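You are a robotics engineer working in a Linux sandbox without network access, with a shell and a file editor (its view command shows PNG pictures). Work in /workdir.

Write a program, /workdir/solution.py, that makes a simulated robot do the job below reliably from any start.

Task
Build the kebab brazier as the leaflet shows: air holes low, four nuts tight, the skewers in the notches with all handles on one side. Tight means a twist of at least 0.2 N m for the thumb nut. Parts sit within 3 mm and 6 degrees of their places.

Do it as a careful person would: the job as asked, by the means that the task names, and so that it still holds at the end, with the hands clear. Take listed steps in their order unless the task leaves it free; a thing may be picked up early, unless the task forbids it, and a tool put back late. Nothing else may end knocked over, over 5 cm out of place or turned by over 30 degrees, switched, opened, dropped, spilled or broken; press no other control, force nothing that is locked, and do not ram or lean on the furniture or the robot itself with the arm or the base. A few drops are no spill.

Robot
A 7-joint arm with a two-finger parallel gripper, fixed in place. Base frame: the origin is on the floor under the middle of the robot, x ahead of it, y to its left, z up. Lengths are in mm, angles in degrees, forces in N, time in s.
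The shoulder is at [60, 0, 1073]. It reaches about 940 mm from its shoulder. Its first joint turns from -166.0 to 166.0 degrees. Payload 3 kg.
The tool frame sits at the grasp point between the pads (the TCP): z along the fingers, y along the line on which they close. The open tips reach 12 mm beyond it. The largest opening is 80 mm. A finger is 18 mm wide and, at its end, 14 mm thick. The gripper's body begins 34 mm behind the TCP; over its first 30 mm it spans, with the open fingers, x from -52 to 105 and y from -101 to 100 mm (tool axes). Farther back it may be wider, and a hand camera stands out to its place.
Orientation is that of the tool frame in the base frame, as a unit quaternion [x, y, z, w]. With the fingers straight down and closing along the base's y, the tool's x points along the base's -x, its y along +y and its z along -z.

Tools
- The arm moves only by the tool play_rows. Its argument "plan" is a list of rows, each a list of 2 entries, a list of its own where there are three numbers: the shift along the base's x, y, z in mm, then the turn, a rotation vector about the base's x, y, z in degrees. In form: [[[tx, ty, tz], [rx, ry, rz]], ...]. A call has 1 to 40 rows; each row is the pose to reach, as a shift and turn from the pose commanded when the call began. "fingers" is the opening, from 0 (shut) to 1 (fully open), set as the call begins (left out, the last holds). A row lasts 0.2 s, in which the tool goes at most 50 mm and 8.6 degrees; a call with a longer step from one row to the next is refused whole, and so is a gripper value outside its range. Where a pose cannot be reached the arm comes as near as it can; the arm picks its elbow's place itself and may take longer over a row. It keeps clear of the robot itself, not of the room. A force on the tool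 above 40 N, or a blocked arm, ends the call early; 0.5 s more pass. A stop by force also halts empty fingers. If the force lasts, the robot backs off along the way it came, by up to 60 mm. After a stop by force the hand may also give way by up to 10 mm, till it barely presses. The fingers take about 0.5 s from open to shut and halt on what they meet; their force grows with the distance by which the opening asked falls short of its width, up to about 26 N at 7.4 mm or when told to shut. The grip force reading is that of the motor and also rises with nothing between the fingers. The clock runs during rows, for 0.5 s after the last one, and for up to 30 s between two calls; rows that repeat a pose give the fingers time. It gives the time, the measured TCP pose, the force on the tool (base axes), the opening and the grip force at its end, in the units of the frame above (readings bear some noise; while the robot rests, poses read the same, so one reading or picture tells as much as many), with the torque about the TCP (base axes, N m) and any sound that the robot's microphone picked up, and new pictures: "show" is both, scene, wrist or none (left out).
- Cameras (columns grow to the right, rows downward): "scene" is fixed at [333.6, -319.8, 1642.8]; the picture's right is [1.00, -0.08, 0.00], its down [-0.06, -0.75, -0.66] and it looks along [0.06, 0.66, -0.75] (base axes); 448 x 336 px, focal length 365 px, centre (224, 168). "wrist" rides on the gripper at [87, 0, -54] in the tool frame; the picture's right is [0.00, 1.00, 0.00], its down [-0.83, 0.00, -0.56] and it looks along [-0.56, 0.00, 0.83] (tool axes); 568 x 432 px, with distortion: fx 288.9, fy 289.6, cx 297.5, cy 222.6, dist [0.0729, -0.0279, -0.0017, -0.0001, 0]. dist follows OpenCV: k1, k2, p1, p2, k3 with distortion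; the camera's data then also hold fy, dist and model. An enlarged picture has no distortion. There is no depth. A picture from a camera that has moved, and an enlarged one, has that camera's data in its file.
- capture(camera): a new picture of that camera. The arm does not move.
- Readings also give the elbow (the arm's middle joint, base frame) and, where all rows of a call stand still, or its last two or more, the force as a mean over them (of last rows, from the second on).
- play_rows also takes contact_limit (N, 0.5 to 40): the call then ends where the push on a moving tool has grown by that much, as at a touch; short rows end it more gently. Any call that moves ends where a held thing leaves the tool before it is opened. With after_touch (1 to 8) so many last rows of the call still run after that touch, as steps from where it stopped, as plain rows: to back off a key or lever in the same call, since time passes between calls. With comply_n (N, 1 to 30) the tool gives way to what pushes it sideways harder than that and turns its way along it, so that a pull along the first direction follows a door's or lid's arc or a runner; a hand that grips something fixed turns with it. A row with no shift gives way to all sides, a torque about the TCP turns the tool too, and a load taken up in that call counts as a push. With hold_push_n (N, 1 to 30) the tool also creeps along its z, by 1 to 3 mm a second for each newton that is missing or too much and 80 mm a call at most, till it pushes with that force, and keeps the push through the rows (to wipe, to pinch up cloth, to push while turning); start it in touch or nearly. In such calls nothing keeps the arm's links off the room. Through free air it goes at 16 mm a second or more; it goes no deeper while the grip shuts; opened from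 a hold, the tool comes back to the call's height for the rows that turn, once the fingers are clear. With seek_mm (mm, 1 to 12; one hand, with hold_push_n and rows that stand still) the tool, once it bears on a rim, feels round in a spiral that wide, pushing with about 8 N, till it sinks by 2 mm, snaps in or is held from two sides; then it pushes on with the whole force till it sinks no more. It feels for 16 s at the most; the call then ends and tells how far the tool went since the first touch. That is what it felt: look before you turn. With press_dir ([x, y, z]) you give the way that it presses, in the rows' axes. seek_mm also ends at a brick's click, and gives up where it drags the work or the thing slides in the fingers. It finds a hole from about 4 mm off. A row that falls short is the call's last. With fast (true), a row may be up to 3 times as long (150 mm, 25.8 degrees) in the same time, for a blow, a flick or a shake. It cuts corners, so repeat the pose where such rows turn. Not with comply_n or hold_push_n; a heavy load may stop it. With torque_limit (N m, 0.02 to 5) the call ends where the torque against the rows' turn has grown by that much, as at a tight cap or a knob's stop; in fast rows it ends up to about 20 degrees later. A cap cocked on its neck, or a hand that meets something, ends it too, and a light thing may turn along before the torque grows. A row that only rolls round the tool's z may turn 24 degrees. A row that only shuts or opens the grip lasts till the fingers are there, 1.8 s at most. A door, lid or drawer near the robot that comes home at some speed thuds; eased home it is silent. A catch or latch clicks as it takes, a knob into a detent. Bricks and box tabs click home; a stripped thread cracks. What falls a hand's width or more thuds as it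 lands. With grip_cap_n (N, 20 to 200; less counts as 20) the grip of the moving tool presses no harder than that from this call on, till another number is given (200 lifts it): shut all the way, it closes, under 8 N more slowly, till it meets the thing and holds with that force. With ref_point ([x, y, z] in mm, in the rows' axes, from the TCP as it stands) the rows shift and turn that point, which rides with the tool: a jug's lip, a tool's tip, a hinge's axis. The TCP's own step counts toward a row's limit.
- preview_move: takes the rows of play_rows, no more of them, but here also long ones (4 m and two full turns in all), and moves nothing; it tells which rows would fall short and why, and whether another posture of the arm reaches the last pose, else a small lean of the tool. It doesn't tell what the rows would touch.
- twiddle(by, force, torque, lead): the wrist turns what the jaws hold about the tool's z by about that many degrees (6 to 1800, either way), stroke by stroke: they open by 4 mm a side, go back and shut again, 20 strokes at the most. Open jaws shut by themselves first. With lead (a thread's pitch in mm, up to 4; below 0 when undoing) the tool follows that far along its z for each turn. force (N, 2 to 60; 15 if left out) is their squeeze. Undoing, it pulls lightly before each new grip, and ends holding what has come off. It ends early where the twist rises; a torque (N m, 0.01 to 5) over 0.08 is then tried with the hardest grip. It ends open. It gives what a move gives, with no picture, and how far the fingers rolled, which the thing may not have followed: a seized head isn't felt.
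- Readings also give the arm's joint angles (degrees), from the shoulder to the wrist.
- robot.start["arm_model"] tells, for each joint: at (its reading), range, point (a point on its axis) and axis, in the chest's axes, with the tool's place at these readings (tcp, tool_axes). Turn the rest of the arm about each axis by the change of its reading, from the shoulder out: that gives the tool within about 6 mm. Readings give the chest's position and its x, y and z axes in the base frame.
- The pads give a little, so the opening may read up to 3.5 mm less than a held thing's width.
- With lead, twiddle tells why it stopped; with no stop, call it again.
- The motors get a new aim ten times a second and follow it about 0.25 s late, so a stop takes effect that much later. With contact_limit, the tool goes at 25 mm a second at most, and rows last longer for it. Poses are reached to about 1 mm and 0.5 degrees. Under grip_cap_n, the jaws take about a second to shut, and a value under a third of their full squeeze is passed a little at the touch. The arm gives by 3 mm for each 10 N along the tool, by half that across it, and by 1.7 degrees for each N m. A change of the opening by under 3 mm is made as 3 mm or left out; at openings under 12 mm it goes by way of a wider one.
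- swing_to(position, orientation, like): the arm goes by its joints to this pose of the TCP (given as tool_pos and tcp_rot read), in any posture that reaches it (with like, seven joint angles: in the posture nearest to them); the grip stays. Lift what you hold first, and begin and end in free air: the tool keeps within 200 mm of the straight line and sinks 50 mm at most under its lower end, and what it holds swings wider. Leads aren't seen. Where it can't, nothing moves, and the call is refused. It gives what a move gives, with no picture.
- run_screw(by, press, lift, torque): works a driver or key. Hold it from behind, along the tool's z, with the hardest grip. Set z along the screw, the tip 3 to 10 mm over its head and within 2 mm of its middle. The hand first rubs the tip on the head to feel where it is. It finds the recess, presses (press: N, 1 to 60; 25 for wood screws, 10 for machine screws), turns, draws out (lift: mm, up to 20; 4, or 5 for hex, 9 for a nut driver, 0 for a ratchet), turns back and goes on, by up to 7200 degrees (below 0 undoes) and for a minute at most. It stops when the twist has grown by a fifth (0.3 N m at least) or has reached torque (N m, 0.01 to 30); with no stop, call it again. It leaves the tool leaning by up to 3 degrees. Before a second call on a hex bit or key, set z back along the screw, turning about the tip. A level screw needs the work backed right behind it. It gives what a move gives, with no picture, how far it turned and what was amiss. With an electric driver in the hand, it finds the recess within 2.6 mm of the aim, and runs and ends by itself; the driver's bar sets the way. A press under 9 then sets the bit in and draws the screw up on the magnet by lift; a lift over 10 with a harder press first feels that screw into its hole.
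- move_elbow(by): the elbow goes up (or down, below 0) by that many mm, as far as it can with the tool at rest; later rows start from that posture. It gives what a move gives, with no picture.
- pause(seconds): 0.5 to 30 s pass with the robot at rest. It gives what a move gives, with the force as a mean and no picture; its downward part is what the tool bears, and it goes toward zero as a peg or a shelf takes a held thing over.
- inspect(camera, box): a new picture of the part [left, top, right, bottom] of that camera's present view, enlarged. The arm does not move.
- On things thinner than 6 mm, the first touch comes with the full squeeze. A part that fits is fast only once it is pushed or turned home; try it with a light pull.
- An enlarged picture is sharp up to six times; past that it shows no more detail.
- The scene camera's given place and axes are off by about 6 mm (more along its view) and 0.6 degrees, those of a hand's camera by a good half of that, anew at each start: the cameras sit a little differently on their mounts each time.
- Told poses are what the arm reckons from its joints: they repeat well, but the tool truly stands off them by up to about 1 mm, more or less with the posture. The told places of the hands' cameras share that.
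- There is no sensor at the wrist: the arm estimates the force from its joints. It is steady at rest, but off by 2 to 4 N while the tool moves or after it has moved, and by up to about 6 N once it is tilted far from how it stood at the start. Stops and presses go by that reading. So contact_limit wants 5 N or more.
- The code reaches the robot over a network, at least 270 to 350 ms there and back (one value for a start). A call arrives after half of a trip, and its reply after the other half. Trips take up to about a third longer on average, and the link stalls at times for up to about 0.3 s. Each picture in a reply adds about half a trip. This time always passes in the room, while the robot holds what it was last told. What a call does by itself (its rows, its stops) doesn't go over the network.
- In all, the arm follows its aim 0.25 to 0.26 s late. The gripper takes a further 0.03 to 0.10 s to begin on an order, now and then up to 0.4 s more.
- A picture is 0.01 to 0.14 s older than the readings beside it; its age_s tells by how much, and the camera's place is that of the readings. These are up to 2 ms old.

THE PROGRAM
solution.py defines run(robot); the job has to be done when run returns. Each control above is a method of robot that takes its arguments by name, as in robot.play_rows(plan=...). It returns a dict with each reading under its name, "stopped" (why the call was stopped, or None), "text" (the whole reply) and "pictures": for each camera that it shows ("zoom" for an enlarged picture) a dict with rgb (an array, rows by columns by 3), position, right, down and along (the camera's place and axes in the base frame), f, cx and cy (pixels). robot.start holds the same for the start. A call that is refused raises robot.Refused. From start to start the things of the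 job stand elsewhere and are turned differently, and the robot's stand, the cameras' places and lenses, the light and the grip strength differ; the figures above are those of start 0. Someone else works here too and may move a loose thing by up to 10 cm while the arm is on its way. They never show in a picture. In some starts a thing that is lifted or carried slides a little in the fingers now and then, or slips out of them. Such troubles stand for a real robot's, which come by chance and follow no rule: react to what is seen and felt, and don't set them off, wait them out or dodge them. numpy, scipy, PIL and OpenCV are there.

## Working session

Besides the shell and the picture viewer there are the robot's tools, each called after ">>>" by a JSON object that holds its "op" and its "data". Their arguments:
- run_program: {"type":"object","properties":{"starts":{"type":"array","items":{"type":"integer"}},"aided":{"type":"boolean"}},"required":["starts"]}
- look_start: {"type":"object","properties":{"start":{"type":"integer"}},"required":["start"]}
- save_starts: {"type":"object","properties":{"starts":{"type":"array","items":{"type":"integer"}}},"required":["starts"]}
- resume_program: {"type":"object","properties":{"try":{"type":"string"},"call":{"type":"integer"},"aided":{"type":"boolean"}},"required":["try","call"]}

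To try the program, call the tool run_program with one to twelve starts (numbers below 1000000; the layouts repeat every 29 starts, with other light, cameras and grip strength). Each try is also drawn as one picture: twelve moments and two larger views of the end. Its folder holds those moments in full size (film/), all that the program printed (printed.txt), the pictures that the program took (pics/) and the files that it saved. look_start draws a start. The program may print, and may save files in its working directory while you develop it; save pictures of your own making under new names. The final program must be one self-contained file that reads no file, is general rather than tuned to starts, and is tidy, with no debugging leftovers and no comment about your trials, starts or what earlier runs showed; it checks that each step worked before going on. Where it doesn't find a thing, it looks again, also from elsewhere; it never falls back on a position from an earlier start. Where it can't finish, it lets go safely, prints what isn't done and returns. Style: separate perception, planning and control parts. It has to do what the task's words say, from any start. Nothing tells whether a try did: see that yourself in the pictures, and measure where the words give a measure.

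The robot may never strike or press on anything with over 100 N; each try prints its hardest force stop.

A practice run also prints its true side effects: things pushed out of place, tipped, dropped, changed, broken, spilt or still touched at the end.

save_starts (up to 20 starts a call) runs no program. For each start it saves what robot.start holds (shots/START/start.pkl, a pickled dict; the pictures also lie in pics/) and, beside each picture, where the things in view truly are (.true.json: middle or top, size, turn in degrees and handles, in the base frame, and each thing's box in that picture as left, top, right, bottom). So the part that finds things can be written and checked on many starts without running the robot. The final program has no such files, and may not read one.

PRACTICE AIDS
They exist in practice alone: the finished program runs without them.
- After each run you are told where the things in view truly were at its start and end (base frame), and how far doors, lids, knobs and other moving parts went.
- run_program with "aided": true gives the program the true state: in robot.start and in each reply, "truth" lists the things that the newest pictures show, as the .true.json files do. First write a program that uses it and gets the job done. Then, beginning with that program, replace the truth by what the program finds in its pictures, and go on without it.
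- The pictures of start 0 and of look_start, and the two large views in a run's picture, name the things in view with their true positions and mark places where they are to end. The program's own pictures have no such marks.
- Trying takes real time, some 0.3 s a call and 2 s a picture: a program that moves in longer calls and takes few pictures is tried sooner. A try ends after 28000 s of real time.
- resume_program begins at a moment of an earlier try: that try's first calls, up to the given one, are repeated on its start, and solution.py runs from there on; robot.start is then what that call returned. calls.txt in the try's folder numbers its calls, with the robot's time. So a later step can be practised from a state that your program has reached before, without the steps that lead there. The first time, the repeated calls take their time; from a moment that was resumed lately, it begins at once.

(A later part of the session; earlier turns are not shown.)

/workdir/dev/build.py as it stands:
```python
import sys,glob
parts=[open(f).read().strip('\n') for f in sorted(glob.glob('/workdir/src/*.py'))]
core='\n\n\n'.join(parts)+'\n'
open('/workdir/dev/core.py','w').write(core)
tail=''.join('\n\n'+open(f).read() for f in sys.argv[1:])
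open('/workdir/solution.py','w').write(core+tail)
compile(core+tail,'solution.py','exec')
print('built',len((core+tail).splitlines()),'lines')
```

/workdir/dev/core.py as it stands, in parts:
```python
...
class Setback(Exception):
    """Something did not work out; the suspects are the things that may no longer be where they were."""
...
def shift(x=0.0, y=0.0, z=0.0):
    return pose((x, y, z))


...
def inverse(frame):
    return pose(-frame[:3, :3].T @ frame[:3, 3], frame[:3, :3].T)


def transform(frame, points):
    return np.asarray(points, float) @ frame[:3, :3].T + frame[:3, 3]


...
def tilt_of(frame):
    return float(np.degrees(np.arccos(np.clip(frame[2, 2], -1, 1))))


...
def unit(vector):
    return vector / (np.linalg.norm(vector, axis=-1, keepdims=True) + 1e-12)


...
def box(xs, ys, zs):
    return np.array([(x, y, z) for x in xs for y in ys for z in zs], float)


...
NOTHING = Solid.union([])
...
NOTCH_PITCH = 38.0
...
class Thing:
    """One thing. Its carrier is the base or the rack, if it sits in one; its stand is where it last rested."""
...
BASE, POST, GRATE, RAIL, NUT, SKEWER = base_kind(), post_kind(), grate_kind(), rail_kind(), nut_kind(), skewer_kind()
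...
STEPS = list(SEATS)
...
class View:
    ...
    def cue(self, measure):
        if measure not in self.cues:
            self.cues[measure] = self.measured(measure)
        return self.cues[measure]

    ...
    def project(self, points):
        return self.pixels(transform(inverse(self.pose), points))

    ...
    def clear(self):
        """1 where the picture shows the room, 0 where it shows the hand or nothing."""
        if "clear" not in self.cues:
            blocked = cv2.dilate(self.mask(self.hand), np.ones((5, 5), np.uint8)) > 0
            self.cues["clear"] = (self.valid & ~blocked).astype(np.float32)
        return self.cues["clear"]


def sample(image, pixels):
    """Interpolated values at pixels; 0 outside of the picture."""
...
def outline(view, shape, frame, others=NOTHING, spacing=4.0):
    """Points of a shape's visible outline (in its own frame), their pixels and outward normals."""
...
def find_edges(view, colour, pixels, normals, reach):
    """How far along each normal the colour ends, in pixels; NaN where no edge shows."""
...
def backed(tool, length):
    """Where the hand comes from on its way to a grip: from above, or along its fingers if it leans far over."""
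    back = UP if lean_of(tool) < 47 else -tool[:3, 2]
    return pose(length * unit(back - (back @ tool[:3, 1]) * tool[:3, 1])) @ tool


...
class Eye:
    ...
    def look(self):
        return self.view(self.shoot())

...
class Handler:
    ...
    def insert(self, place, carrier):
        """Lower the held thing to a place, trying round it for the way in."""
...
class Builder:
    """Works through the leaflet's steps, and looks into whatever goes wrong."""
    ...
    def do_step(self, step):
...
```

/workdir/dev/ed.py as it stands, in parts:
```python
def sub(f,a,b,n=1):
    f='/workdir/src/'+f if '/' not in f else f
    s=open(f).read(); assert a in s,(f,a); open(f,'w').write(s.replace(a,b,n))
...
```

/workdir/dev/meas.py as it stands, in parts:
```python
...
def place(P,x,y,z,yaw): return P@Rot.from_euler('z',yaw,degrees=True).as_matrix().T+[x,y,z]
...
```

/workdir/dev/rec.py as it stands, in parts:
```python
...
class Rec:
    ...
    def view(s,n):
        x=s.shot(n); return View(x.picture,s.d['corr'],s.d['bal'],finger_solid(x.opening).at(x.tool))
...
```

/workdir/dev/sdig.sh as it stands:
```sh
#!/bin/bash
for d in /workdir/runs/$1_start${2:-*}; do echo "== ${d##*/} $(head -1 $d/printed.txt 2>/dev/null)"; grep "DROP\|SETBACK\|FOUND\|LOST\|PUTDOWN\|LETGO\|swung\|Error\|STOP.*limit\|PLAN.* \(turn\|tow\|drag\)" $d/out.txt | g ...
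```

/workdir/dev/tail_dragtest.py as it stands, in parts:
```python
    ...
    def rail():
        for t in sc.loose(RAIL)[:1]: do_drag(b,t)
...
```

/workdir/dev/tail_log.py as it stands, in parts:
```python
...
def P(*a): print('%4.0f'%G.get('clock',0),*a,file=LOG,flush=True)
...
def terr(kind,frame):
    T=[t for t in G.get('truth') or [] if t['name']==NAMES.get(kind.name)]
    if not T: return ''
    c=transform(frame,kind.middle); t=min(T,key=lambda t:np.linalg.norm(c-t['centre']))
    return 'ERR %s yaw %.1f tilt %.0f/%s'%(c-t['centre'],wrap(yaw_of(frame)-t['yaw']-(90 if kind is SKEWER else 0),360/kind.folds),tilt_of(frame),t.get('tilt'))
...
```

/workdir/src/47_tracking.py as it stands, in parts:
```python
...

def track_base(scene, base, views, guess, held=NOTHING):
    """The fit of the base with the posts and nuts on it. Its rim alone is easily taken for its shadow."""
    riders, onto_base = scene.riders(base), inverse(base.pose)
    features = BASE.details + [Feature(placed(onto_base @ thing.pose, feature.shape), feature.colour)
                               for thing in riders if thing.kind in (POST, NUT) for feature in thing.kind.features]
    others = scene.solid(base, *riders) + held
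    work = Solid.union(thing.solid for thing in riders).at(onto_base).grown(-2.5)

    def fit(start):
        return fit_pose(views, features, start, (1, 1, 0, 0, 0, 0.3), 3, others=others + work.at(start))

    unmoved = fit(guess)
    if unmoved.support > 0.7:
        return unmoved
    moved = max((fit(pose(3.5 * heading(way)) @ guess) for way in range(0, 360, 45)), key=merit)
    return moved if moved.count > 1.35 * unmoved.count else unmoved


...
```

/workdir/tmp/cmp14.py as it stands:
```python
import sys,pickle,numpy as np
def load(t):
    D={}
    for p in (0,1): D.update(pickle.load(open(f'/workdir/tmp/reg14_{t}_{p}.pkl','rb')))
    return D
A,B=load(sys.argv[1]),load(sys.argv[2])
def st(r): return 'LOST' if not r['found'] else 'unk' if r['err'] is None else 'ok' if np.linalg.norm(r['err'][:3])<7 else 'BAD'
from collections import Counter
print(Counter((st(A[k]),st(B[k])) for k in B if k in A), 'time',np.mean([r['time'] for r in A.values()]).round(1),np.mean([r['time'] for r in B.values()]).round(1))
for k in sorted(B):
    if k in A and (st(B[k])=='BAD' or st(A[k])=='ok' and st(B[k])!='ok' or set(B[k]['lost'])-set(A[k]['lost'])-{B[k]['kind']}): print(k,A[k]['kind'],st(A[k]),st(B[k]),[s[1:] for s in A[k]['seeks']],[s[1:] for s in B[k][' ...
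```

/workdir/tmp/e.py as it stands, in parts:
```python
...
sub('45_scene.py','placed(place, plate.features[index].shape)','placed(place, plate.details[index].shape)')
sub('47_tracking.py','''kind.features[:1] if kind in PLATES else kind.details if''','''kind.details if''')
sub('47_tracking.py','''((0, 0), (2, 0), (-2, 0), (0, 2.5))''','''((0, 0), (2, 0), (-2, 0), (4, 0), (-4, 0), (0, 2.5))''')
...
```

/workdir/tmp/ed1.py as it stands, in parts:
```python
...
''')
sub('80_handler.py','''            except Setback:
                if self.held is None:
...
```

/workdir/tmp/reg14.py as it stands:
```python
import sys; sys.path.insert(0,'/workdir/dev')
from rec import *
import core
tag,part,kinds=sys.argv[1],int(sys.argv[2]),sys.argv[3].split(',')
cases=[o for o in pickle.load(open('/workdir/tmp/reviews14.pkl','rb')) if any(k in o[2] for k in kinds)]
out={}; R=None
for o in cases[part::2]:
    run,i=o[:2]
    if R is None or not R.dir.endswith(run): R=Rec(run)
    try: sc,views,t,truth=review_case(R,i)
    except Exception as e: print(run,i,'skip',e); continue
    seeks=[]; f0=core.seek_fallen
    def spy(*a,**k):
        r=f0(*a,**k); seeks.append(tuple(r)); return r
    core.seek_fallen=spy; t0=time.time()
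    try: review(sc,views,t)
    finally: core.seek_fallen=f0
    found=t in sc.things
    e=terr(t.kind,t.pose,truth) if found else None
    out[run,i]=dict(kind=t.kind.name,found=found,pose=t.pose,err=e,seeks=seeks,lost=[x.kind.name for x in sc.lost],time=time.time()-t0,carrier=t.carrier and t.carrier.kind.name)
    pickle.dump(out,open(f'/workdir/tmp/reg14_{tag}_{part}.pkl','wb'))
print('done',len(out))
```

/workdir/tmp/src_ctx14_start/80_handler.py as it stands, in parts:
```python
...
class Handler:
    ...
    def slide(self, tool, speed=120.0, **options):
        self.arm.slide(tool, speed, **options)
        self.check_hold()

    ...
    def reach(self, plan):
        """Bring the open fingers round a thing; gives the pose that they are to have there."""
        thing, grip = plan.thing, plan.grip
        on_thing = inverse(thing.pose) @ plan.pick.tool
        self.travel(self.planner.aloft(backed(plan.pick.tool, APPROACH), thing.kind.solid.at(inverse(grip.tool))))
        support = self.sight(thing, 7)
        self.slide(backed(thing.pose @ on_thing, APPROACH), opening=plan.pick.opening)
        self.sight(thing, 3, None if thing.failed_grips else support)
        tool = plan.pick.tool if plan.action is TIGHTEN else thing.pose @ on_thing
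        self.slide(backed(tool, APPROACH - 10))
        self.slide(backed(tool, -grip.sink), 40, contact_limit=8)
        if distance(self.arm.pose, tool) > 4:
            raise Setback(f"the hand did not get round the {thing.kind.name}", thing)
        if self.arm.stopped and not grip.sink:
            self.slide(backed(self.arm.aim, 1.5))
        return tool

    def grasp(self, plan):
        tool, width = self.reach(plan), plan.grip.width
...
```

View /workdir/tmp/a.png

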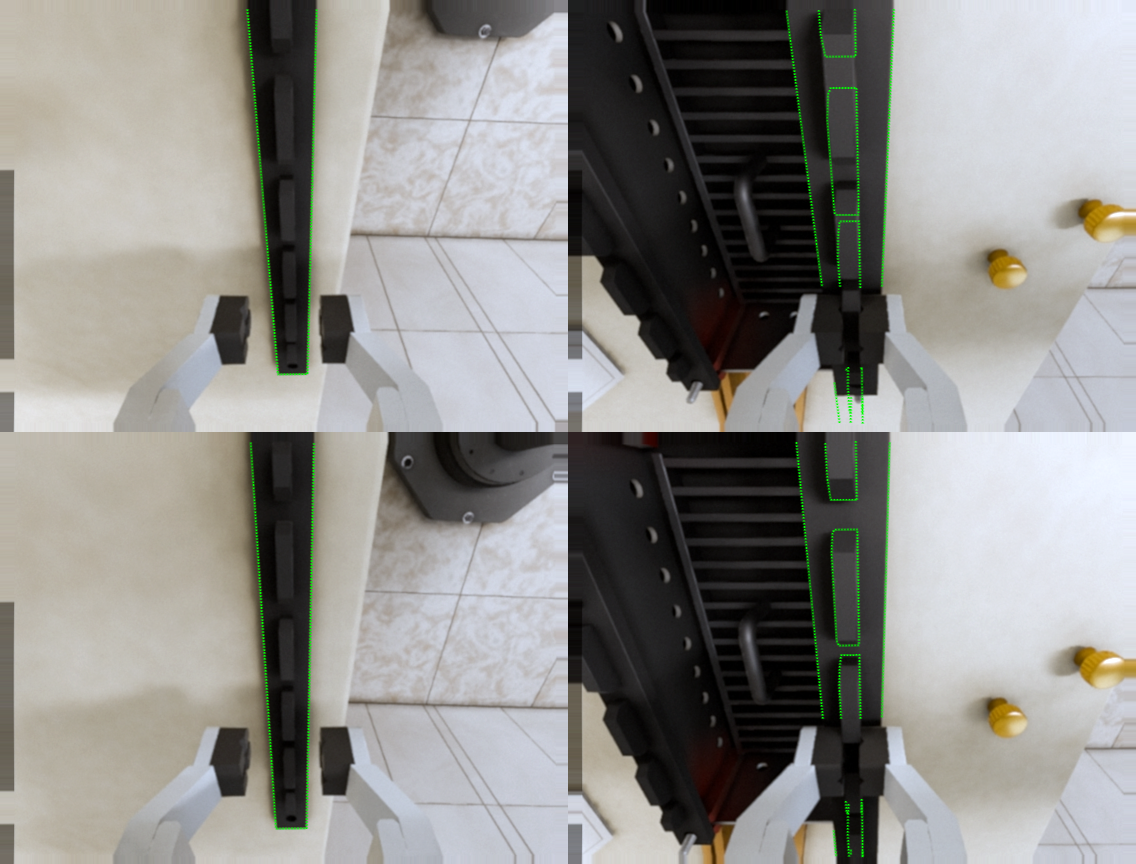

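```bash
cd /workdir; cat tmp/o3; cat > tmp/e16.py <<'E'
import sys,glob,re,os; sys.path.insert(0,'/workdir/dev')
from rec import *
def cross(view,feats,frame,others=NOTHING):
    found=[]
    for feature in feats:
        points,pixels,normals=outline(view,feature.shape,frame,others,2.0)
        lengthwise=unit(view.project(transform(frame@shift(1),points))-pixels)
        crosswise=np.abs(np.sum(lengthwise*normals,axis=1))>0.7
        found+=list(np.isfinite(find_edges(view,feature.colour,pixels[crosswise],normals[crosswise],2.5)))
    return (np.mean(found) if len(found)>5 else 1.0),len(found)
rows=[]
for d in sorted(glob.glob('/workdir/runs/04[129]_*')+glob.glob('/workdir/runs/05[12]_*')):
    run=d.split('/')[-1]
    if not os.path.exists(d+'/rec.pkl'): continue
    R=Rec(run)
    for e in R.events:
        if e['what']=='held' and e['kind']=='rail':
            v=R.view(e['n']); f=e['fit']; T=R.shots[e['n']]['truth']; err=terr(RAIL,f[0],T or [])
            s,n=cross(v,RAIL.details,f[0]); fake=[cross(v,RAIL.details,f[0]@shift(x))[0] for x in (8,15,23,30)]
            rows.append((round(s,2),n,run,e['n'],f[1:],None if err is None else round(float(np.linalg.norm(err[:3])),1),round(tilt_of(f[0])),np.round(fake,2)))
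rows.sort(key=lambda r:r[0])
for r in rows[:26]: print(*r)
print(len(rows),np.percentile([r[0] for r in rows],[25,50,75]),np.percentile([r[-1] for r in rows],[50,90,99]))
E
python3 tmp/e16.py
```

```text
0.0 49 052_start210 270 (223, 333) 52.9 1 [0.   0.08 0.   0.  ]
0.0 54 052_start210 277 (224, 331) 51.2 6 [0.46 0.35 0.08 0.04]
0.0 59 052_start210 284 (224, 327) 47.5 1 [0.   0.   0.   0.02]
0.09 32 042_start96 244 (294, 327) 0.9 1 [0.02 0.   0.04 0.  ]
0.09 32 042_start96 272 (290, 326) 1.2 1 [0.02 0.   0.04 0.  ]
0.11 35 052_start210 297 (267, 308) 38.4 6 [0.   0.   0.12 0.09]
0.11 38 052_start210 303 (257, 297) 37.6 6 [0.38 0.33 0.1  0.07]
0.13 47 052_start212 266 (264, 318) 1.1 0 [0. 0. 0. 0.]
0.18 44 052_start210 361 (280, 326) 0.8 0 [0.   0.02 0.   0.  ]
0.19 53 049_start150 285 (272, 339) 1.0 0 [0.03 0.   0.07 0.34]
0.19 47 051_start182 385 (287, 336) 1.2 0 [0.   0.02 0.   0.41]
0.19 54 052_start204 280 (270, 329) 1.2 1 [0.  0.  0.  0.4]
0.19 47 052_start205 315 (287, 335) 1.8 0 [0.   0.02 0.   0.21]
0.2 45 042_start102 298 (279, 333) 1.0 0 [0.   0.   0.37 0.29]
0.2 46 049_start134 333 (284, 339) 1.6 0 [0.   0.   0.24 0.43]
0.2 54 052_start209 245 (280, 327) 0.9 1 [0.   0.   0.   0.34]
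0.21 52 049_start154 270 (275, 329) 1.0 1 [0.   0.04 0.   0.32]
0.21 53 049_start158 276 (278, 335) 0.8 0 [0.   0.   0.07 0.4 ]
0.21 48 051_start181 291 (276, 332) 1.2 0 [0.   0.02 0.2  0.3 ]
0.22 50 041_start76 357 (279, 332) 1.1 0 [0.   0.02 0.   0.37]
0.22 55 041_start89 356 (265, 324) 1.9 0 [0. 0. 0. 0.]
0.22 50 042_start100 300 (284, 333) 1.1 0 [0.   0.02 0.   0.36]
0.22 55 042_start99 260 (272, 329) 0.4 0 [0.   0.07 0.   0.26]
0.22 49 049_start149 305 (266, 323) 0.5 0 [0.02 0.04 0.14 0.02]
0.22 46 049_start157 391 (277, 322) 1.6 0 [0.15 0.03 0.   0.05]
0.22 49 051_start181 261 (277, 333) 0.6 0 [0.02 0.02 0.   0.41]
97 [0.22 0.25 0.47] [0.   0.29 0.43]cat: tmp/o3: No such file or directory
```

```bash
cd /workdir; cat tmp/o3; cat > tmp/e17.py <<'E'
import sys,glob,re,os; sys.path.insert(0,'/workdir/dev')
from rec import *
rows=[]; ims=[]
for d in sorted(glob.glob('/workdir/runs/04[129]_*')+glob.glob('/workdir/runs/05[12]_*')):
    run=d.split('/')[-1]
    if not os.path.exists(d+'/rec.pkl'): continue
    R=Rec(run)
    for e in R.events:
        if e['what']=='held' and e['kind']=='rail':
            v=R.view(e['n']); f=e['fit']; T=R.shots[e['n']]['truth']; err=terr(RAIL,f[0],T or [])
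            tool=R.shots[e['n']]['tool']; sg=np.sign(f[0][:3,0]@tool[:3,0])
            xs=np.arange(-10,110,0.5)
            pts=transform(f[0],box(sg*xs,(-1.5,0,1.5),[18])).reshape(len(xs),3,3); px=v.project(pts)
            prof=sample(-v.cue(darkness),px).mean(1); ok=sample(v.clear(),px).min(1)>0.99
            rows.append((run,e['n'],None if err is None else round(float(np.linalg.norm(err[:3])),1),xs,np.where(ok,prof,np.nan)))
pickle.dump(rows,open('tmp/railprof.pkl','wb'))
img=np.array([np.nan_to_num((r[4]-np.nanmedian(r[4]))*900+128,nan=0) for r in rows]); img=np.clip(img,0,255).astype(np.uint8)
img=cv2.cvtColor(cv2.resize(img,None,fx=3,fy=6,interpolation=cv2.INTER_NEAREST),cv2.COLOR_GRAY2BGR)
for k,r in enumerate(rows):
    if r[2] and r[2]>5: img[6*k:6*k+6,:20]=(0,0,255)
cv2.imwrite('tmp/a.png',img)
E
python3 tmp/e17.py
```

```text
cat: tmp/o3: No such file or directory
```

View /workdir/tmp/a.png

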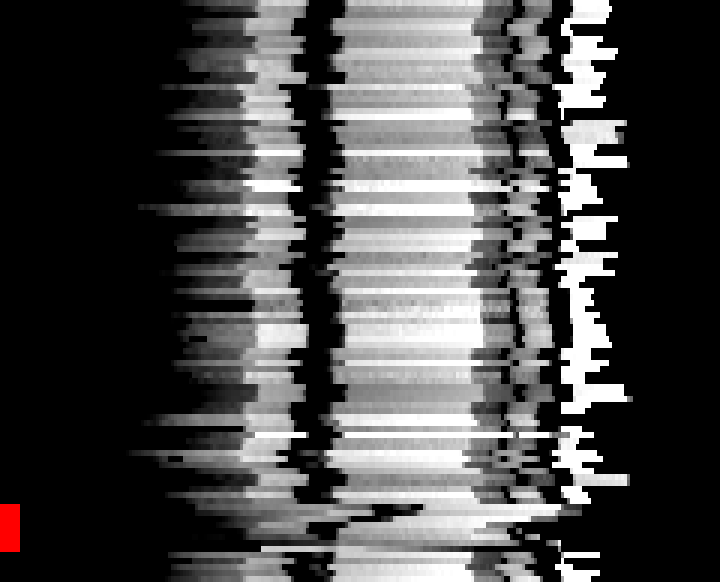

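```bash
cd /workdir; cat tmp/o3; python3 - <<'E'
import sys; sys.path.insert(0,'dev')
from ed import *
sub('47_tracking.py','''def track_base(''','''def has_slid(rail, view):
    """Whether, seen from close over a rail, the shaded wall of one of its notches is off its place."""
    camera = transform(inverse(rail.pose), view.position)[0]
    wall = np.sign(camera) * (NOTCH_PITCH * np.round((abs(camera) - 50) / NOTCH_PITCH) - 3.5)
    offsets = np.arange(-27, 28)
    points = transform(rail.pose, box(wall + offsets, (-1, 0, 1), (8, 10, 12))).reshape(len(offsets), -1, 3)
    shade = sample(view.cue(darkness), view.project(points)).mean(1)
    return abs(offsets[8:-8][np.argmax(shade[8:-8] - np.maximum(shade[:-16], shade[16:]))]) > 5


def track_base(''')
E
python3 dev/build.py dev/tail_log.py; cat > tmp/e18.py <<'E'
import sys,glob,re,os; sys.path.insert(0,'/workdir/dev')
from rec import *
rows=[]; ims=[]
for d in sorted(glob.glob('/workdir/runs/04[1-9]_*')+glob.glob('/workdir/runs/05[12]_*')):
    run=d.split('/')[-1]
    if not os.path.exists(d+'/rec.pkl'): continue
    R=Rec(run)
    for e in R.events:
        if e['what']=='held' and e['kind']=='rail' and tilt_of(e['fit'][0])<12:
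            v=R.view(e['n']); f=e['fit']; T=R.shots[e['n']]['truth']; err=terr(RAIL,f[0],T or [])
            off=err is not None and np.linalg.norm(err[:3])>5
            a=has_slid(Thing(RAIL,f[0]),v); fake=[has_slid(Thing(RAIL,f[0]@shift(x)),v) for x in (-16,-9,9,16)]
            rows.append((off,a,fake))
            if off or a: print(run,e['n'],err,a,transform(inverse(f[0]),v.position).round())
print(len(rows),'false alarms',sum(a for o,a,f in rows if not o),'fake caught',np.mean([f for o,a,f in rows if not o],0))
E
python3 tmp/e18.py
```

```text
built 2945 lines
052_start210 270 [-37.48  37.36  -1.52   0.05] True [86. -4. 80.]
052_start210 277 [-35.94  36.03  -5.78   0.05] True [91. -4. 70.]
052_start210 284 [-34.47  32.59  -1.2   -0.07] True [88. -4. 67.]
052_start210 291 [-28.36  27.98  -1.06   0.33] False [83. -4. 64.]
052_start210 297 [-27.82  26.15  -4.28   0.31] False [86. -4. 54.]
052_start210 303 [-26.75  26.19  -3.96   0.39] True [89. -4. 44.]
052_start210 309 [-26.48  26.61  -4.5   -0.3 ] False [92. -4. 33.]
052_start210 317 [-27.62  25.28  -0.29  -0.38] True [92. -4. 34.]
112 false alarms 0 fake caught [1. 1. 1. 1.]cat: tmp/o3: No such file or directory
```

```bash
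cd /workdir; python3 - <<'E'
import sys; sys.path.insert(0,'dev')
from ed import *
sub('80_handler.py','''        if self.arm.stopped and not grip.sink:
            self.slide(backed(self.arm.aim, 1.5))
''','''        if self.arm.stopped and not grip.sink:
            self.slide(backed(self.arm.aim, 1.5))
        if thing.kind is RAIL and not (thing.fallen or thing.failed_grips) and has_slid(thing, self.eye.look()):
            raise Setback("the rail seems to have been moved", thing)
''')
E
python3 dev/build.py dev/tail_log.py; ps aux | grep reg14 | head -3 | cut -c1-150; cat tmp/o1 tmp/o2; python3 tmp/cmp14.py base v1
```

```text
built 2947 lines
agent    15567  0.0  0.1   5260  4256 ?        S    16:40   0:00 bash -c python3 tmp/reg14.py v1 0 plate > tmp/o1 2>&1 & python3 tmp/reg14.py v1 1 pla
agent    15806  0.0  0.0   4320  2632 ?        S    16:52   0:00 grep reg14
done 74
Counter({('ok', 'ok'): 126, ('BAD', 'LOST'): 9, ('BAD', 'BAD'): 6, ('BAD', 'ok'): 3}) time 10.5 9.0
('040_start71', 24) long plate BAD BAD [(293, 348), (105, 119)] [(213, 365), (91, 158)] [] []
('040_start71', 25) long plate BAD BAD [(332, 421), (64, 67)] [(76, 130), (110, 218)] [] []
('040_start71', 26) long plate BAD BAD [(154, 198), (135, 249)] [(251, 468), (135, 249)] [] []
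('040_start71', 27) long plate BAD BAD [(211, 285)] [(37, 49)] [] []
('040_start71', 28) long plate BAD BAD [(217, 308)] [(189, 283)] [] []
('040_start71', 29) long plate BAD BAD [(269, 466)] [(76, 124)] [] []
('043_start117', 5) long plate ok ok [(569, 679), (116, 210)] [(569, 679), (71, 147)] [] ['short plate']
('044_start124', 0) long plate BAD LOST [(242, 368), (93, 131), (99, 158)] [(220, 500), (22, 70), (22, 70)] [] ['long plate', 'short plate', 'short plate']
```

```bash
cd /workdir; cat > dev/tail_plates.py <<'E'
GROUP=0; DROP_TIMES=(1.5,7.0)
def _plates_only(b):
    try:
        for step in STEPS[:3]: b.do_step(step)
        P('PLATES DONE')
    except Setback: raise
    except Exception: P('Error',traceback.format_exc()); raise
Builder.build=_plates_only
E
python3 dev/build.py dev/tail_log.py dev/tail_stress.py dev/tail_plates.py
```

```text
built 2987 lines
```

>>> {"op": "run_program", "data": {"starts": [232,233,234,235,236,237,238,239], "aided": true}}

```text
start 232: the program ran to its end; ended at 596 s after 302 calls; force stops 0; side effects: none; picture: runs/053_start232/film.png
truly, at the start (base frame, mm): corner post middle [287.0, 336.0, 771.0], turned -158.0 degrees; corner post middle [423.0, 654.0, 771.0], turned -127.0 degrees; corner post middle [183.0, 349.0, 771.0], turned -143.0 degrees; corner post middle [464.0, 529.0, 771.0], turned 22.0 degrees; long plate middle [212.0, 778.0, 775.0], turned -50.0 degrees; short plate middle [138.0, 800.0, 775.0], turned -50.0 degrees; notched rail middle [4.0, 521.0, 749.0], turned -48.0 degrees; long plate middle [244.0, 805.0, 775.0], turned -50.0 degrees; short plate middle [221.0, 702.0, 775.0], turned -50.0 degrees; notched rail middle [51.0, 549.0, 749.0], turned -47.0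 degrees; coal grate middle [103.0, 623.0, 766.0], turned -36.0 degrees; short skewer middle [498.0, 275.0, 764.0], turned -46.0 degrees; short skewer middle [696.0, 111.0, 746.0], turned -28.0 degrees; short skewer middle [592.0, 257.0, 764.0], turned -47.0 degrees; short skewer middle [623.0, 226.0, 764.0], turned -47.0 degrees; short skewer middle [653.0, 194.0, 764.0], turned -47.0 degrees
truly, at the end (base frame, mm): corner post middle [423.0, 331.0, 789.0], turned -136.0 degrees; corner post middle [338.0, 572.0, 789.0], turned 135.0 degrees; corner post middle [260.0, 494.0, 789.0], turned -135.0 degrees; corner post middle [500.0, 408.0, 789.0], turned 45.0 degrees; long plate middle [342.0, 413.0, 788.0], turned -45.0 degrees; short plate middle [299.0, 532.0, 788.0], turned 45.0 degrees; notched rail middle [4.0, 521.0, 749.0], turned -48.0 degrees; long plate middle [419.0, 490.0, 788.0], turned -45.0 degrees; short plate middle [461.0, 369.0, 788.0], turned 45.0 degrees; notched rail middle [51.0, 549.0, 749.0], turned -47.0 degrees; coal grate middle [103.0, 623.0, 766.0], turned -36.0 degrees; short skewer middle [498.0, 275.0, 764.0], turned -46.0 degrees; short skewer middle [696.0, 111.0, 746.0], turned -28.0 degrees; short skewer middle [592.0, 257.0, 764.0], turned -47.0 degrees; short skewer middle [623.0, 226.0, 764.0], turned -47.0 degrees; short skewer middle [653.0, 194.0, 764.0], turned -47.0 degrees

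start 233: the program ran to its end; ended at 1275 s after 583 calls; force stops 0; side effects: none; picture: runs/053_start233/film.png
truly, at the start (base frame, mm): corner post middle [562.0, 615.0, 771.0], turned -60.0 degrees; corner post middle [580.0, 106.0, 771.0], turned 66.0 degrees; corner post middle [512.0, 313.0, 771.0], turned -76.0 degrees; corner post middle [300.0, 449.0, 771.0], turned 48.0 degrees; long plate middle [394.0, 706.0, 775.0], turned -37.0 degrees; short plate middle [317.0, 710.0, 775.0], turned -37.0 degrees; notched rail middle [166.0, 485.0, 749.0], turned -47.0 degrees; long plate middle [419.0, 739.0, 775.0], turned -37.0 degrees; short plate middle [420.0, 634.0, 775.0], turned -37.0 degrees; notched rail middle [165.0, 557.0, 749.0], turned -46.0 degrees; coal grate middle [279.0, 588.0, 766.0], turned -52.0 degrees; short skewer middle [701.0, 279.0, 766.0], turned -37.0 degrees; short skewer middle [772.0, 278.0, 764.0], turned -36.0 degrees; short skewer middle [808.0, 252.0, 764.0], turned -36.0 degrees; short skewer middle [887.0, 101.0, 746.0], turned -56.0 degrees; short skewer middle [879.0, 200.0, 764.0], turned -36.0 degrees
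truly, at the end (base frame, mm): corner post middle [515.0, 537.0, 789.0], turned 135.0 degrees; corner post middle [600.0, 296.0, 789.0], turned 45.0 degrees; corner post middle [437.0, 459.0, 789.0], turned -45.0 degrees; long plate middle [518.0, 378.0, 788.0], turned -45.0 degrees; short plate middle [315.0, 708.0, 775.0], turned -37.0 degrees; notched rail middle [166.0, 485.0, 749.0], turned -47.0 degrees; long plate middle [441.0, 618.0, 789.0], turned -37.0 degrees; short plate middle [418.0, 631.0, 775.0], turned -37.0 degrees; notched rail middle [165.0, 557.0, 749.0], turned -46.0 degrees; coal grate middle [279.0, 588.0, 766.0], turned -52.0 degrees; short skewer middle [701.0, 279.0, 766.0], turned -37.0 degrees; short skewer middle [772.0, 278.0, 764.0], turned -36.0 degrees; short skewer middle [808.0, 252.0, 764.0], turned -36.0 degrees; short skewer middle [887.0, 101.0, 746.0], turned -56.0 degrees; short skewer middle [879.0, 200.0, 764.0], turned -36.0 degrees; thumb nut middle [346.0, 425.0, 753.0], turned 169.0 degrees
Not done: the long plate is not where it was.
1 long plate(s) not in place
2 short plate(s) not in place
1 grate(s) not in place
2 rail(s) not in place
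4 nut(s) not in place
5 skewer(s) not in place

start 234: the program ran to its end; ended at 2101 s after 1040 calls; force stops 1, the hardest at 40 N; side effects: none; picture: runs/053_start234/film.png
truly, at the start (base frame, mm): corner post middle [446.0, 274.0, 771.0], turned -31.0 degrees; corner post middle [420.0, 316.0, 771.0], turned 107.0 degrees; corner post middle [413.0, 217.0, 771.0], turned -41.0 degrees; corner post middle [339.0, 395.0, 771.0], turned 25.0 degrees; long plate middle [339.0, 664.0, 775.0], turned -43.0 degrees; short plate middle [264.0, 677.0, 775.0], turned -43.0 degrees; notched rail middle [128.0, 460.0, 749.0], turned -53.0 degrees; long plate middle [368.0, 694.0, 775.0], turned -43.0 degrees; short plate middle [357.0, 589.0, 775.0], turned -43.0 degrees; notched rail middle [177.0, 498.0, 749.0], turned -45.0 degrees; coal grate middle [275.0, 541.0, 766.0], turned -52.0 degrees; short skewer middle [793.0, -17.0, 746.0], turned 126.0 degrees; short skewer middle [671.0, 216.0, 746.0], turned -19.0 degrees; short skewer middle [793.0, 204.0, 764.0], turned -50.0 degrees; short skewer middle [821.0, 170.0, 764.0], turned -50.0 degrees; short skewer middle [849.0, 136.0, 764.0], turned -50.0 degrees
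truly, at the end (base frame, mm): corner post middle [400.0, 588.0, 789.0], turned 60.0 degrees; corner post middle [603.0, 478.0, 789.0], turned -121.0 degrees; corner post middle [551.0, 381.0, 789.0], turned 62.0 degrees; corner post middle [348.0, 490.0, 789.0], turned -119.0 degrees; long plate middle [450.0, 434.0, 788.0], turned -28.0 degrees; short plate middle [374.0, 538.0, 788.0], turned 62.0 degrees; notched rail middle [128.0, 460.0, 749.0], turned -53.0 degrees; long plate middle [501.0, 533.0, 788.0], turned 152.0 degrees; short plate middle [577.0, 430.0, 788.0], turned -118.0 degrees; notched rail middle [177.0, 498.0, 749.0], turned -45.0 degrees; coal grate middle [260.0, 557.0, 766.0], turned -50.0 degrees; short skewer middle [793.0, -17.0, 746.0], turned 126.0 degrees; short skewer middle [671.0, 216.0, 746.0], turned -19.0 degrees; short skewer middle [793.0, 204.0, 764.0], turned -50.0 degrees; short skewer middle [821.0, 170.0, 764.0], turned -50.0 degrees; short skewer middle [849.0, 136.0, 764.0], turned -50.0 degrees

start 235: the program ran to its end; ended at 547 s after 239 calls; force stops 0; side effects: none; picture: runs/053_start235/film.png
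truly, at the start (base frame, mm): corner post middle [105.0, 503.0, 771.0], turned 134.0 degrees; corner post middle [385.0, 354.0, 771.0], turned 38.0 degrees; corner post middle [531.0, 156.0, 771.0], turned -106.0 degrees; corner post middle [393.0, 430.0, 771.0], turned 93.0 degrees; long plate middle [359.0, 748.0, 775.0], turned -53.0 degrees; short plate middle [287.0, 773.0, 775.0], turned -53.0 degrees; notched rail middle [123.0, 553.0, 749.0], turned -42.0 degrees; long plate middle [392.0, 774.0, 775.0], turned -53.0 degrees; short plate middle [364.0, 672.0, 775.0], turned -53.0 degrees; notched rail middle [222.0, 529.0, 749.0], turned -49.0 degrees; coal grate middle [300.0, 612.0, 766.0], turned 131.0 degrees; short skewer middle [792.0, 83.0, 746.0], turned 124.0 degrees; short skewer middle [613.0, 294.0, 746.0], turned -34.0 degrees; short skewer middle [770.0, 316.0, 764.0], turned -53.0 degrees; short skewer middle [756.0, 198.0, 764.0], turned -45.0 degrees; short skewer middle [787.0, 167.0, 764.0], turned -45.0 degrees
truly, at the end (base frame, mm): corner post middle [401.0, 494.0, 789.0], turned 45.0 degrees; corner post middle [480.0, 572.0, 789.0], turned 45.0 degrees; corner post middle [565.0, 331.0, 789.0], turned -45.0 degrees; corner post middle [642.0, 410.0, 789.0], turned 135.0 degrees; long plate middle [483.0, 413.0, 788.0], turned -45.0 degrees; short plate middle [286.0, 773.0, 775.0], turned -53.0 degrees; notched rail middle [123.0, 553.0, 749.0], turned -42.0 degrees; long plate middle [365.0, 748.0, 761.0], turned -53.0 degrees; short plate middle [364.0, 671.0, 775.0], turned -53.0 degrees; notched rail middle [222.0, 529.0, 749.0], turned -49.0 degrees; coal grate middle [300.0, 612.0, 766.0], turned 131.0 degrees; short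 skewer middle [792.0, 83.0, 746.0], turned 124.0 degrees; short skewer middle [613.0, 294.0, 746.0], turned -34.0 degrees; short skewer middle [770.0, 316.0, 764.0], turned -53.0 degrees; short skewer middle [756.0, 198.0, 764.0], turned -45.0 degrees; short skewer middle [787.0, 167.0, 764.0], turned -45.0 degrees
Not done: no long plate can be taken.
1 long plate(s) not in place
2 short plate(s) not in place
1 grate(s) not in place
2 rail(s) not in place
4 nut(s) not in place
5 skewer(s) not in place

start 236: the program ran to its end; ended at 1076 s after 482 calls; force stops 0; side effects: none; picture: runs/053_start236/film.png
truly, at the start (base frame, mm): corner post middle [493.0, 163.0, 771.0], turned -16.0 degrees; corner post middle [317.0, 389.0, 771.0], turned 57.0 degrees; corner post middle [406.0, 327.0, 771.0], turned 2.0 degrees; corner post middle [545.0, 532.0, 771.0], turned -85.0 degrees; long plate middle [352.0, 668.0, 775.0], turned -60.0 degrees; short plate middle [284.0, 702.0, 775.0], turned -60.0 degrees; notched rail middle [110.0, 457.0, 749.0], turned 134.0 degrees; long plate middle [389.0, 688.0, 775.0], turned -60.0 degrees; short plate middle [348.0, 591.0, 775.0], turned -60.0 degrees; notched rail middle [158.0, 496.0, 749.0], turned -53.0 degrees; coal grate middle [205.0, 578.0, 766.0], turned 136.0 degrees; short skewer middle [682.0, 280.0, 764.0], turned -30.0 degrees; short skewer middle [720.0, 258.0, 764.0], turned -30.0 degrees; short skewer middle [812.0, 58.0, 746.0], turned -47.0 degrees; short skewer middle [733.0, 144.0, 760.0], turned -47.0 degrees; short skewer middle [834.0, 191.0, 764.0], turned -30.0 degrees
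truly, at the end (base frame, mm): corner post middle [565.0, 261.0, 789.0], turned -45.0 degrees; corner post middle [402.0, 423.0, 789.0], turned 45.0 degrees; corner post middle [642.0, 339.0, 789.0], turned 44.0 degrees; corner post middle [480.0, 501.0, 789.0], turned -45.0 degrees; long plate middle [484.0, 342.0, 788.0], turned -45.0 degrees; short plate middle [604.0, 300.0, 788.0], turned -135.0 degrees; notched rail middle [110.0, 457.0, 749.0], turned 134.0 degrees; long plate middle [560.0, 420.0, 788.0], turned -45.0 degrees; short plate middle [441.0, 462.0, 788.0], turned 45.0 degrees; notched rail middle [158.0, 496.0, 749.0], turned -53.0 degrees; coal grate middle [210.0, 572.0, 766.0], turned 136.0 degrees; short skewer middle [-14.0, 673.0, 746.0], turned 113.0 degrees; short skewer middle [720.0, 258.0, 764.0], turned -30.0 degrees; short skewer middle [812.0, 58.0, 746.0], turned -47.0 degrees; short skewer middle [733.0, 144.0, 760.0], turned -47.0 degrees; short skewer middle [834.0, 191.0, 764.0], turned -30.0 degrees

start 237: the program ran to its end; ended at 1874 s after 874 calls; force stops 0; side effects: none; picture: runs/053_start237/film.png
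truly, at the start (base frame, mm): corner post middle [319.0, 316.0, 771.0], turned 151.0 degrees; corner post middle [497.0, 580.0, 771.0], turned 99.0 degrees; corner post middle [586.0, 288.0, 771.0], turned 129.0 degrees; corner post middle [592.0, 483.0, 771.0], turned -68.0 degrees; long plate middle [309.0, 712.0, 775.0], turned -59.0 degrees; short plate middle [240.0, 745.0, 775.0], turned -59.0 degrees; notched rail middle [90.0, 496.0, 749.0], turned -44.0 degrees; long plate middle [345.0, 733.0, 775.0], turned -59.0 degrees; short plate middle [306.0, 635.0, 775.0], turned -59.0 degrees; notched rail middle [177.0, 480.0, 749.0], turned -45.0 degrees; coal grate middle [191.0, 629.0, 766.0], turned -46.0 degrees; short skewer middle [664.0, 264.0, 764.0], turned -34.0 degrees; short skewer middle [513.0, 71.0, 746.0], turned -149.0 degrees; short skewer middle [738.0, 259.0, 764.0], turned 130.0 degrees; short skewer middle [773.0, 190.0, 764.0], turned -34.0 degrees; short skewer middle [855.0, 133.0, 746.0], turned 116.0 degrees
truly, at the end (base frame, mm): corner post middle [529.0, 296.0, 789.0], turned -134.0 degrees; corner post middle [445.0, 536.0, 789.0], turned 135.0 degrees; corner post middle [367.0, 458.0, 789.0], turned -133.0 degrees; long plate middle [449.0, 377.0, 788.0], turned -45.0 degrees; short plate middle [405.0, 498.0, 788.0], turned 45.0 degrees; notched rail middle [90.0, 496.0, 749.0], turned -44.0 degrees; long plate middle [526.0, 455.0, 788.0], turned 135.0 degrees; notched rail middle [177.0, 480.0, 749.0], turned -45.0 degrees; coal grate middle [191.0, 629.0, 766.0], turned -46.0 degrees; short skewer middle [513.0, 71.0, 746.0], turned -149.0 degrees; short skewer middle [773.0, 190.0, 764.0], turned -34.0 degrees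; short skewer middle [855.0, 133.0, 746.0], turned 116.0 degrees; thumb nut middle [353.0, 212.0, 753.0], turned 41.0 degrees; thumb nut middle [372.0, 381.0, 753.0], turned -65.0 degrees; thumb nut middle [410.0, 286.0, 753.0], turned 62.0 degrees; thumb nut middle [444.0, 244.0, 753.0], turned -63.0 degrees

start 238: the program ran to its end; ended at 1438 s after 626 calls; force stops 0; side effects: none; picture: runs/053_start238/film.png
truly, at the start (base frame, mm): corner post middle [582.0, 588.0, 771.0], turned 54.0 degrees; corner post middle [222.0, 389.0, 771.0], turned -36.0 degrees; corner post middle [641.0, 504.0, 771.0], turned -119.0 degrees; corner post middle [672.0, 453.0, 771.0], turned 128.0 degrees; long plate middle [414.0, 648.0, 775.0], turned -45.0 degrees; short plate middle [339.0, 664.0, 775.0], turned -45.0 degrees; notched rail middle [216.0, 449.0, 749.0], turned -45.0 degrees; long plate middle [443.0, 677.0, 775.0], turned -45.0 degrees; short plate middle [429.0, 573.0, 775.0], turned -45.0 degrees; notched rail middle [296.0, 432.0, 749.0], turned -47.0 degrees; coal grate middle [314.0, 550.0, 766.0], turned 130.0 degrees; short skewer middle [723.0, 198.0, 764.0], turned -42.0 degrees; short skewer middle [696.0, 241.0, 746.0], turned -40.0 degrees; short skewer middle [789.0, 140.0, 764.0], turned -42.0 degrees; short skewer middle [821.0, 111.0, 764.0], turned -42.0 degrees; short skewer middle [872.0, 12.0, 746.0], turned 144.0 degrees
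truly, at the end (base frame, mm): corner post middle [549.0, 500.0, 789.0], turned -139.0 degrees; corner post middle [473.0, 423.0, 789.0], turned 45.0 degrees; corner post middle [712.0, 338.0, 789.0], turned 49.0 degrees; corner post middle [635.0, 260.0, 789.0], turned -135.0 degrees; long plate middle [455.0, 556.0, 793.0], turned -43.0 degrees; short plate middle [338.0, 664.0, 775.0], turned -46.0 degrees; notched rail middle [50.0, 678.0, 749.0], turned 0.0 degrees; long plate middle [463.0, 717.0, 744.0], turned 133.0 degrees; short plate middle [427.0, 571.0, 775.0], turned -46.0 degrees; notched rail middle [296.0, 432.0, 749.0], turned -47.0 degrees; coal grate middle [314.0, 550.0, 766.0], turned 130.0 degrees; short skewer middle [723.0, 198.0, 764.0], turned -42.0 degrees; short skewer middle [696.0, 241.0, 746.0], turned -40.0 degrees; short skewer middle [789.0, 140.0, 764.0], turned -42.0 degrees; short skewer middle [821.0, 111.0, 764.0], turned -42.0 degrees; short skewer middle [872.0, 12.0, 746.0], turned 144.0 degrees
Not done: no long plate can be taken.
1 long plate(s) not in place
2 short plate(s) not in place
1 grate(s) not in place
2 rail(s) not in place
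4 nut(s) not in place
5 skewer(s) not in place

start 239: the program ran to its end; ended at 2430 s after 1013 calls; force stops 0; side effects: none; picture: runs/053_start239/film.png
truly, at the start (base frame, mm): corner post middle [122.0, 743.0, 771.0], turned -62.0 degrees; corner post middle [444.0, 221.0, 771.0], turned 30.0 degrees; corner post middle [409.0, 351.0, 771.0], turned -118.0 degrees; corner post middle [490.0, 254.0, 771.0], turned 102.0 degrees; long plate middle [371.0, 701.0, 775.0], turned -55.0 degrees; short plate middle [300.0, 729.0, 775.0], turned -55.0 degrees; notched rail middle [102.0, 535.0, 749.0], turned 138.0 degrees; long plate middle [405.0, 725.0, 775.0], turned -55.0 degrees; short plate middle [374.0, 625.0, 775.0], turned -55.0 degrees; notched rail middle [164.0, 565.0, 749.0], turned -49.0 degrees; coal grate middle [253.0, 611.0, 766.0], turned -42.0 degrees; short skewer middle [719.0, 312.0, 764.0], turned -52.0 degrees; short skewer middle [865.0, 128.0, 746.0], turned -41.0 degrees; short skewer middle [774.0, 243.0, 764.0], turned -52.0 degrees; short skewer middle [803.0, 308.0, 766.0], turned 127.0 degrees; short skewer middle [844.0, 221.0, 764.0], turned 122.0 degrees
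truly, at the end (base frame, mm): corner post middle [564.0, 328.0, 789.0], turned -130.0 degrees; corner post middle [639.0, 409.0, 789.0], turned 47.0 degrees; long plate middle [377.0, 693.0, 775.0], turned 125.0 degrees; notched rail middle [102.0, 535.0, 749.0], turned 138.0 degrees; long plate middle [556.0, 489.0, 788.0], turned -43.0 degrees; short plate middle [458.0, 501.0, 763.0], turned -68.0 degrees; notched rail middle [164.0, 565.0, 749.0], turned -49.0 degrees; coal grate middle [487.0, 223.0, 766.0], turned 135.0 degrees; short skewer middle [719.0, 312.0, 764.0], turned -52.0 degrees; short skewer middle [865.0, 128.0, 746.0], turned -41.0 degrees; short skewer middle [774.0, 243.0, 764.0], turned -52.0 degrees; short skewer middle [803.0, 308.0, 766.0], turned 127.0 degrees; short skewer middle [844.0, 221.0, 764.0], turned 122.0 degrees; thumb nut middle [344.0, 383.0, 753.0], turned -74.0 degrees; thumb nut middle [648.0, 536.0, 753.0], turned 32.0 degrees; thumb nut middle [336.0, 307.0, 753.0], turned -125.0 degrees
Not done: the grate does not go in.
1 long plate(s) not in place
2 short plate(s) not in place
1 grate(s) not in place
2 rail(s) not in place
4 nut(s) not in place
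5 skewer(s) not in place
```

```bash
cd /workdir; dev/sdig.sh 053 | cut -c1-700
```

```text
== 053_start232 
 366 DROP short plate 3.7 | FOUND short plate [-335 36 17] None 105/104; PLAN #212 turn short plate [-349 62 24] -> [-305 65 53] w60 x25 p-11 r15>p70 r0 t90; FOUND short plate [-275 60 53] rack 90/90; PLAN #247 turn short plate [-305 62 53] -> [-293 65 5] w3 x24 p45 r4>p-45 r0 t0;
== 053_start233 Not done: the long plate is not where it was. FOUND post [-112 90 31] None 0/0;
 421 DROP long plate 4.4 | LOST ['long plate'] [([518.0, 378.0, 788.0], 0), ([441.0, 618.0, 789.0], 15)]; FOUND long plate [371 75 69] None 16/0; SETBACK #289 the long plate is not where it was [([453., 22., 30])]; PLAN #301 drag long plate [250 52 72] -> [ 375 -165 72] w0 x-19 p0 r0>p0 r0 t112; PLAN #379 turn long plate [265 121 -0] -> [-321 89 5] w3 x0 p14 r8>p13 r0 t0; SETBACK #442 no long plate can be taken [([380., 70., 45])];
== 053_start234 
 332 DROP short plate 5.1 | FOUND short plate [-13 1 21] None 90/90; PLAN #189 turn long plate [-0 55 18] -> [-329 71 5] w3 x27 p0 r0>p0 r0 t0;
 382 DROP long plate 3.6 | FOUND long plate [-24 56 51] None 1/1; swung; SETBACK #265 the long plate does not go in [([-0., 0., 50])]; PUTDOWN #265 long plate; LOST ['skewer'] [([793.0, -17.0, 746.0], 2), ([671.0, 216.0, 746.0], 2), ([793.0, 204.0, 764.0], 0), ([821.0, 170.0, 7; FOUND skewer [221 -11 6] None 2/2; FOUND long plate [-329 74 35] rack 6/7; PLAN #350 turn short plate [-36 20 21] -> [-279 30 53] w60 x25 p-35 r0>p55 r0 t90; FOUND short plate [-248 12 21] None 90/90; SETBACK #639 the long plate does not go in [([ 0., 0., 50])]; 12: the force on the tool passed its limit at 40 N (the readings are from after the stop; LETGO #775 long plate; FOUND grate [-217 -40 32] None 3/0; PLAN #81
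== 053_start235 Not done: no long plate can be taken.
 294 DROP long plate 2.8 | FOUND long plate [-320 99 23] None 91/90; SETBACK #167 no long plate can be taken [([-320., 99., 23])];
== 053_start236 
 331 DROP long plate 2.6 | FOUND long plate [-309 119 35] rack 6/7;
 437 DROP short plate 4.5 | FOUND short plate [-172 -13 1] None 90/90; SETBACK #272 the grate does not go in []; PUTDOWN #272 grate; FOUND grate [-359 -85 26] None 0/0; FOUND nut [-162 -78 12] tilt 73 None; PLAN #339 turn nut [-174 -73 9] -> [ 492 -198 9] w26 x-7 p27 r0>p27 r0 t73; FOUND nut [ 503 -186 13] None 88/90; PLAN #370 drag short plate [-143 -5 1] -> [-169 -102 1] w0 x0 p-15 r0>p-15 r0 t90; PLAN #392 turn short plate [-169 -101 1] -> [-286 28 53] w60 x25 p-20 r0>p70 r0 t90; FOUND short plate [-257 26 53] rack 90/90; PLAN #427 turn short plate [-286 34 53] -> [-275 26 5] w3 x24 p45 r7>p-45 r0 t0;
== 053_start237 
 261 DROP long plate 5.6 | FOUND long plate [-85 -19 48] None 2/3; PLAN #192 tow short plate [-406 58 5] -> [-410 43 5] w3 x0 p0 r0>p0 r0 t0; PLAN #216 turn long plate [-299 147 1] -> [ 526 -160 1] w60 x0 p-20 r0>p-20 r0 t90; PLAN #252 turn long plate [ 524 -160 1] -> [-291 60 113] w60 x0 p-20 r0>p70 r0 t90; SETBACK #307 the long plate does not go in [([-339., 71., 10])]; PUTDOWN #307 long plate; PLAN #377 turn long plate [-260 169 15] -> [ 526 -160 1] w60 x0 p-3 r0>p-10 r0 t90; PLAN #410 turn long plate [ 524 -161 1] -> [-291 60 113] w60 x0 p-10 r0>p80 r0 t90; LETGO #599 long plate; PLAN #630 turn long plate [-345 190 15] -> [ 526 -160 1] w60 x0 p31 r0>p38 r0 t90; PLAN #662 turn long plate 
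== 053_start238 Not done: no long plate can be taken.
 274 DROP long plate 4.3 | LOST ['long plate'] [([455.0, 557.0, 793.0], 1), ([443.0, 677.0, 775.0], 0)]; FOUND long plate [-286 118 38] None 20/0; PLAN #239 drag long plate [-296 -208 0] -> [-321 -208 0] w0 x0 p0 r0>p0 r0 t92; SETBACK #242 the long plate is not where it was [([-296., -238., -1])]; SETBACK #380 the long plate does not go in [([ 0., 0., 50])]; PUTDOWN #380 long plate; LETGO #514 long plate; FOUND skewer [172 -25 6] None 2/2; SETBACK #554 no long plate can be taken [([-327., 149., 4])];
== 053_start239 Not done: the grate does not go in. FOUND post [ 128 -197 11] None 90/90;
 412 DROP short plate 4.3 | LOST ['short plate'] [([300.0, 729.0, 775.0], 0), ([467.0, 518.0, 788.0], 0)]; FOUND short plate [-97 63 78] None 107/0; PLAN #285 turn long plate [ -0 -55 18] -> [-275 111 5] w3 x27 p-6 r0>p-6 r0 t0;
 585 DROP long plate 4.2 | FOUND short plate [137 -9 16] None 132/0; LOST ['long plate'] [([468.0, 461.0, 792.0], 2), ([560.0, 491.0, 788.0], 0)]; FOUND long plate [-36 71 60] None 179/0; LOST ['long plate', 'short plate'] [([468.0, 461.0, 792.0], 2), ([560.0, 491.0, 788.0], 0)]; SETBACK #359 no long plate can be taken [([-35., 71., 60]), ([138., -9., 16])]; LOST ['short plate'] [([300.0, 729.0, 775.0], 0), ([467.0, 518.0, 788.0], 0)]; SETBACK #489 the fingers did not close on the long plate [([-22., -70., 50])]; PLAN #551 turn long plate [-40 -66 24] -> [-282 69 5] w3 x0 p2 r8>p0 r0 t0; FOUND long plate [-276 75 35] rack 0/0; swung; SETBACK #633 the long plate does not go in [([ 0., 0., 50]
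```

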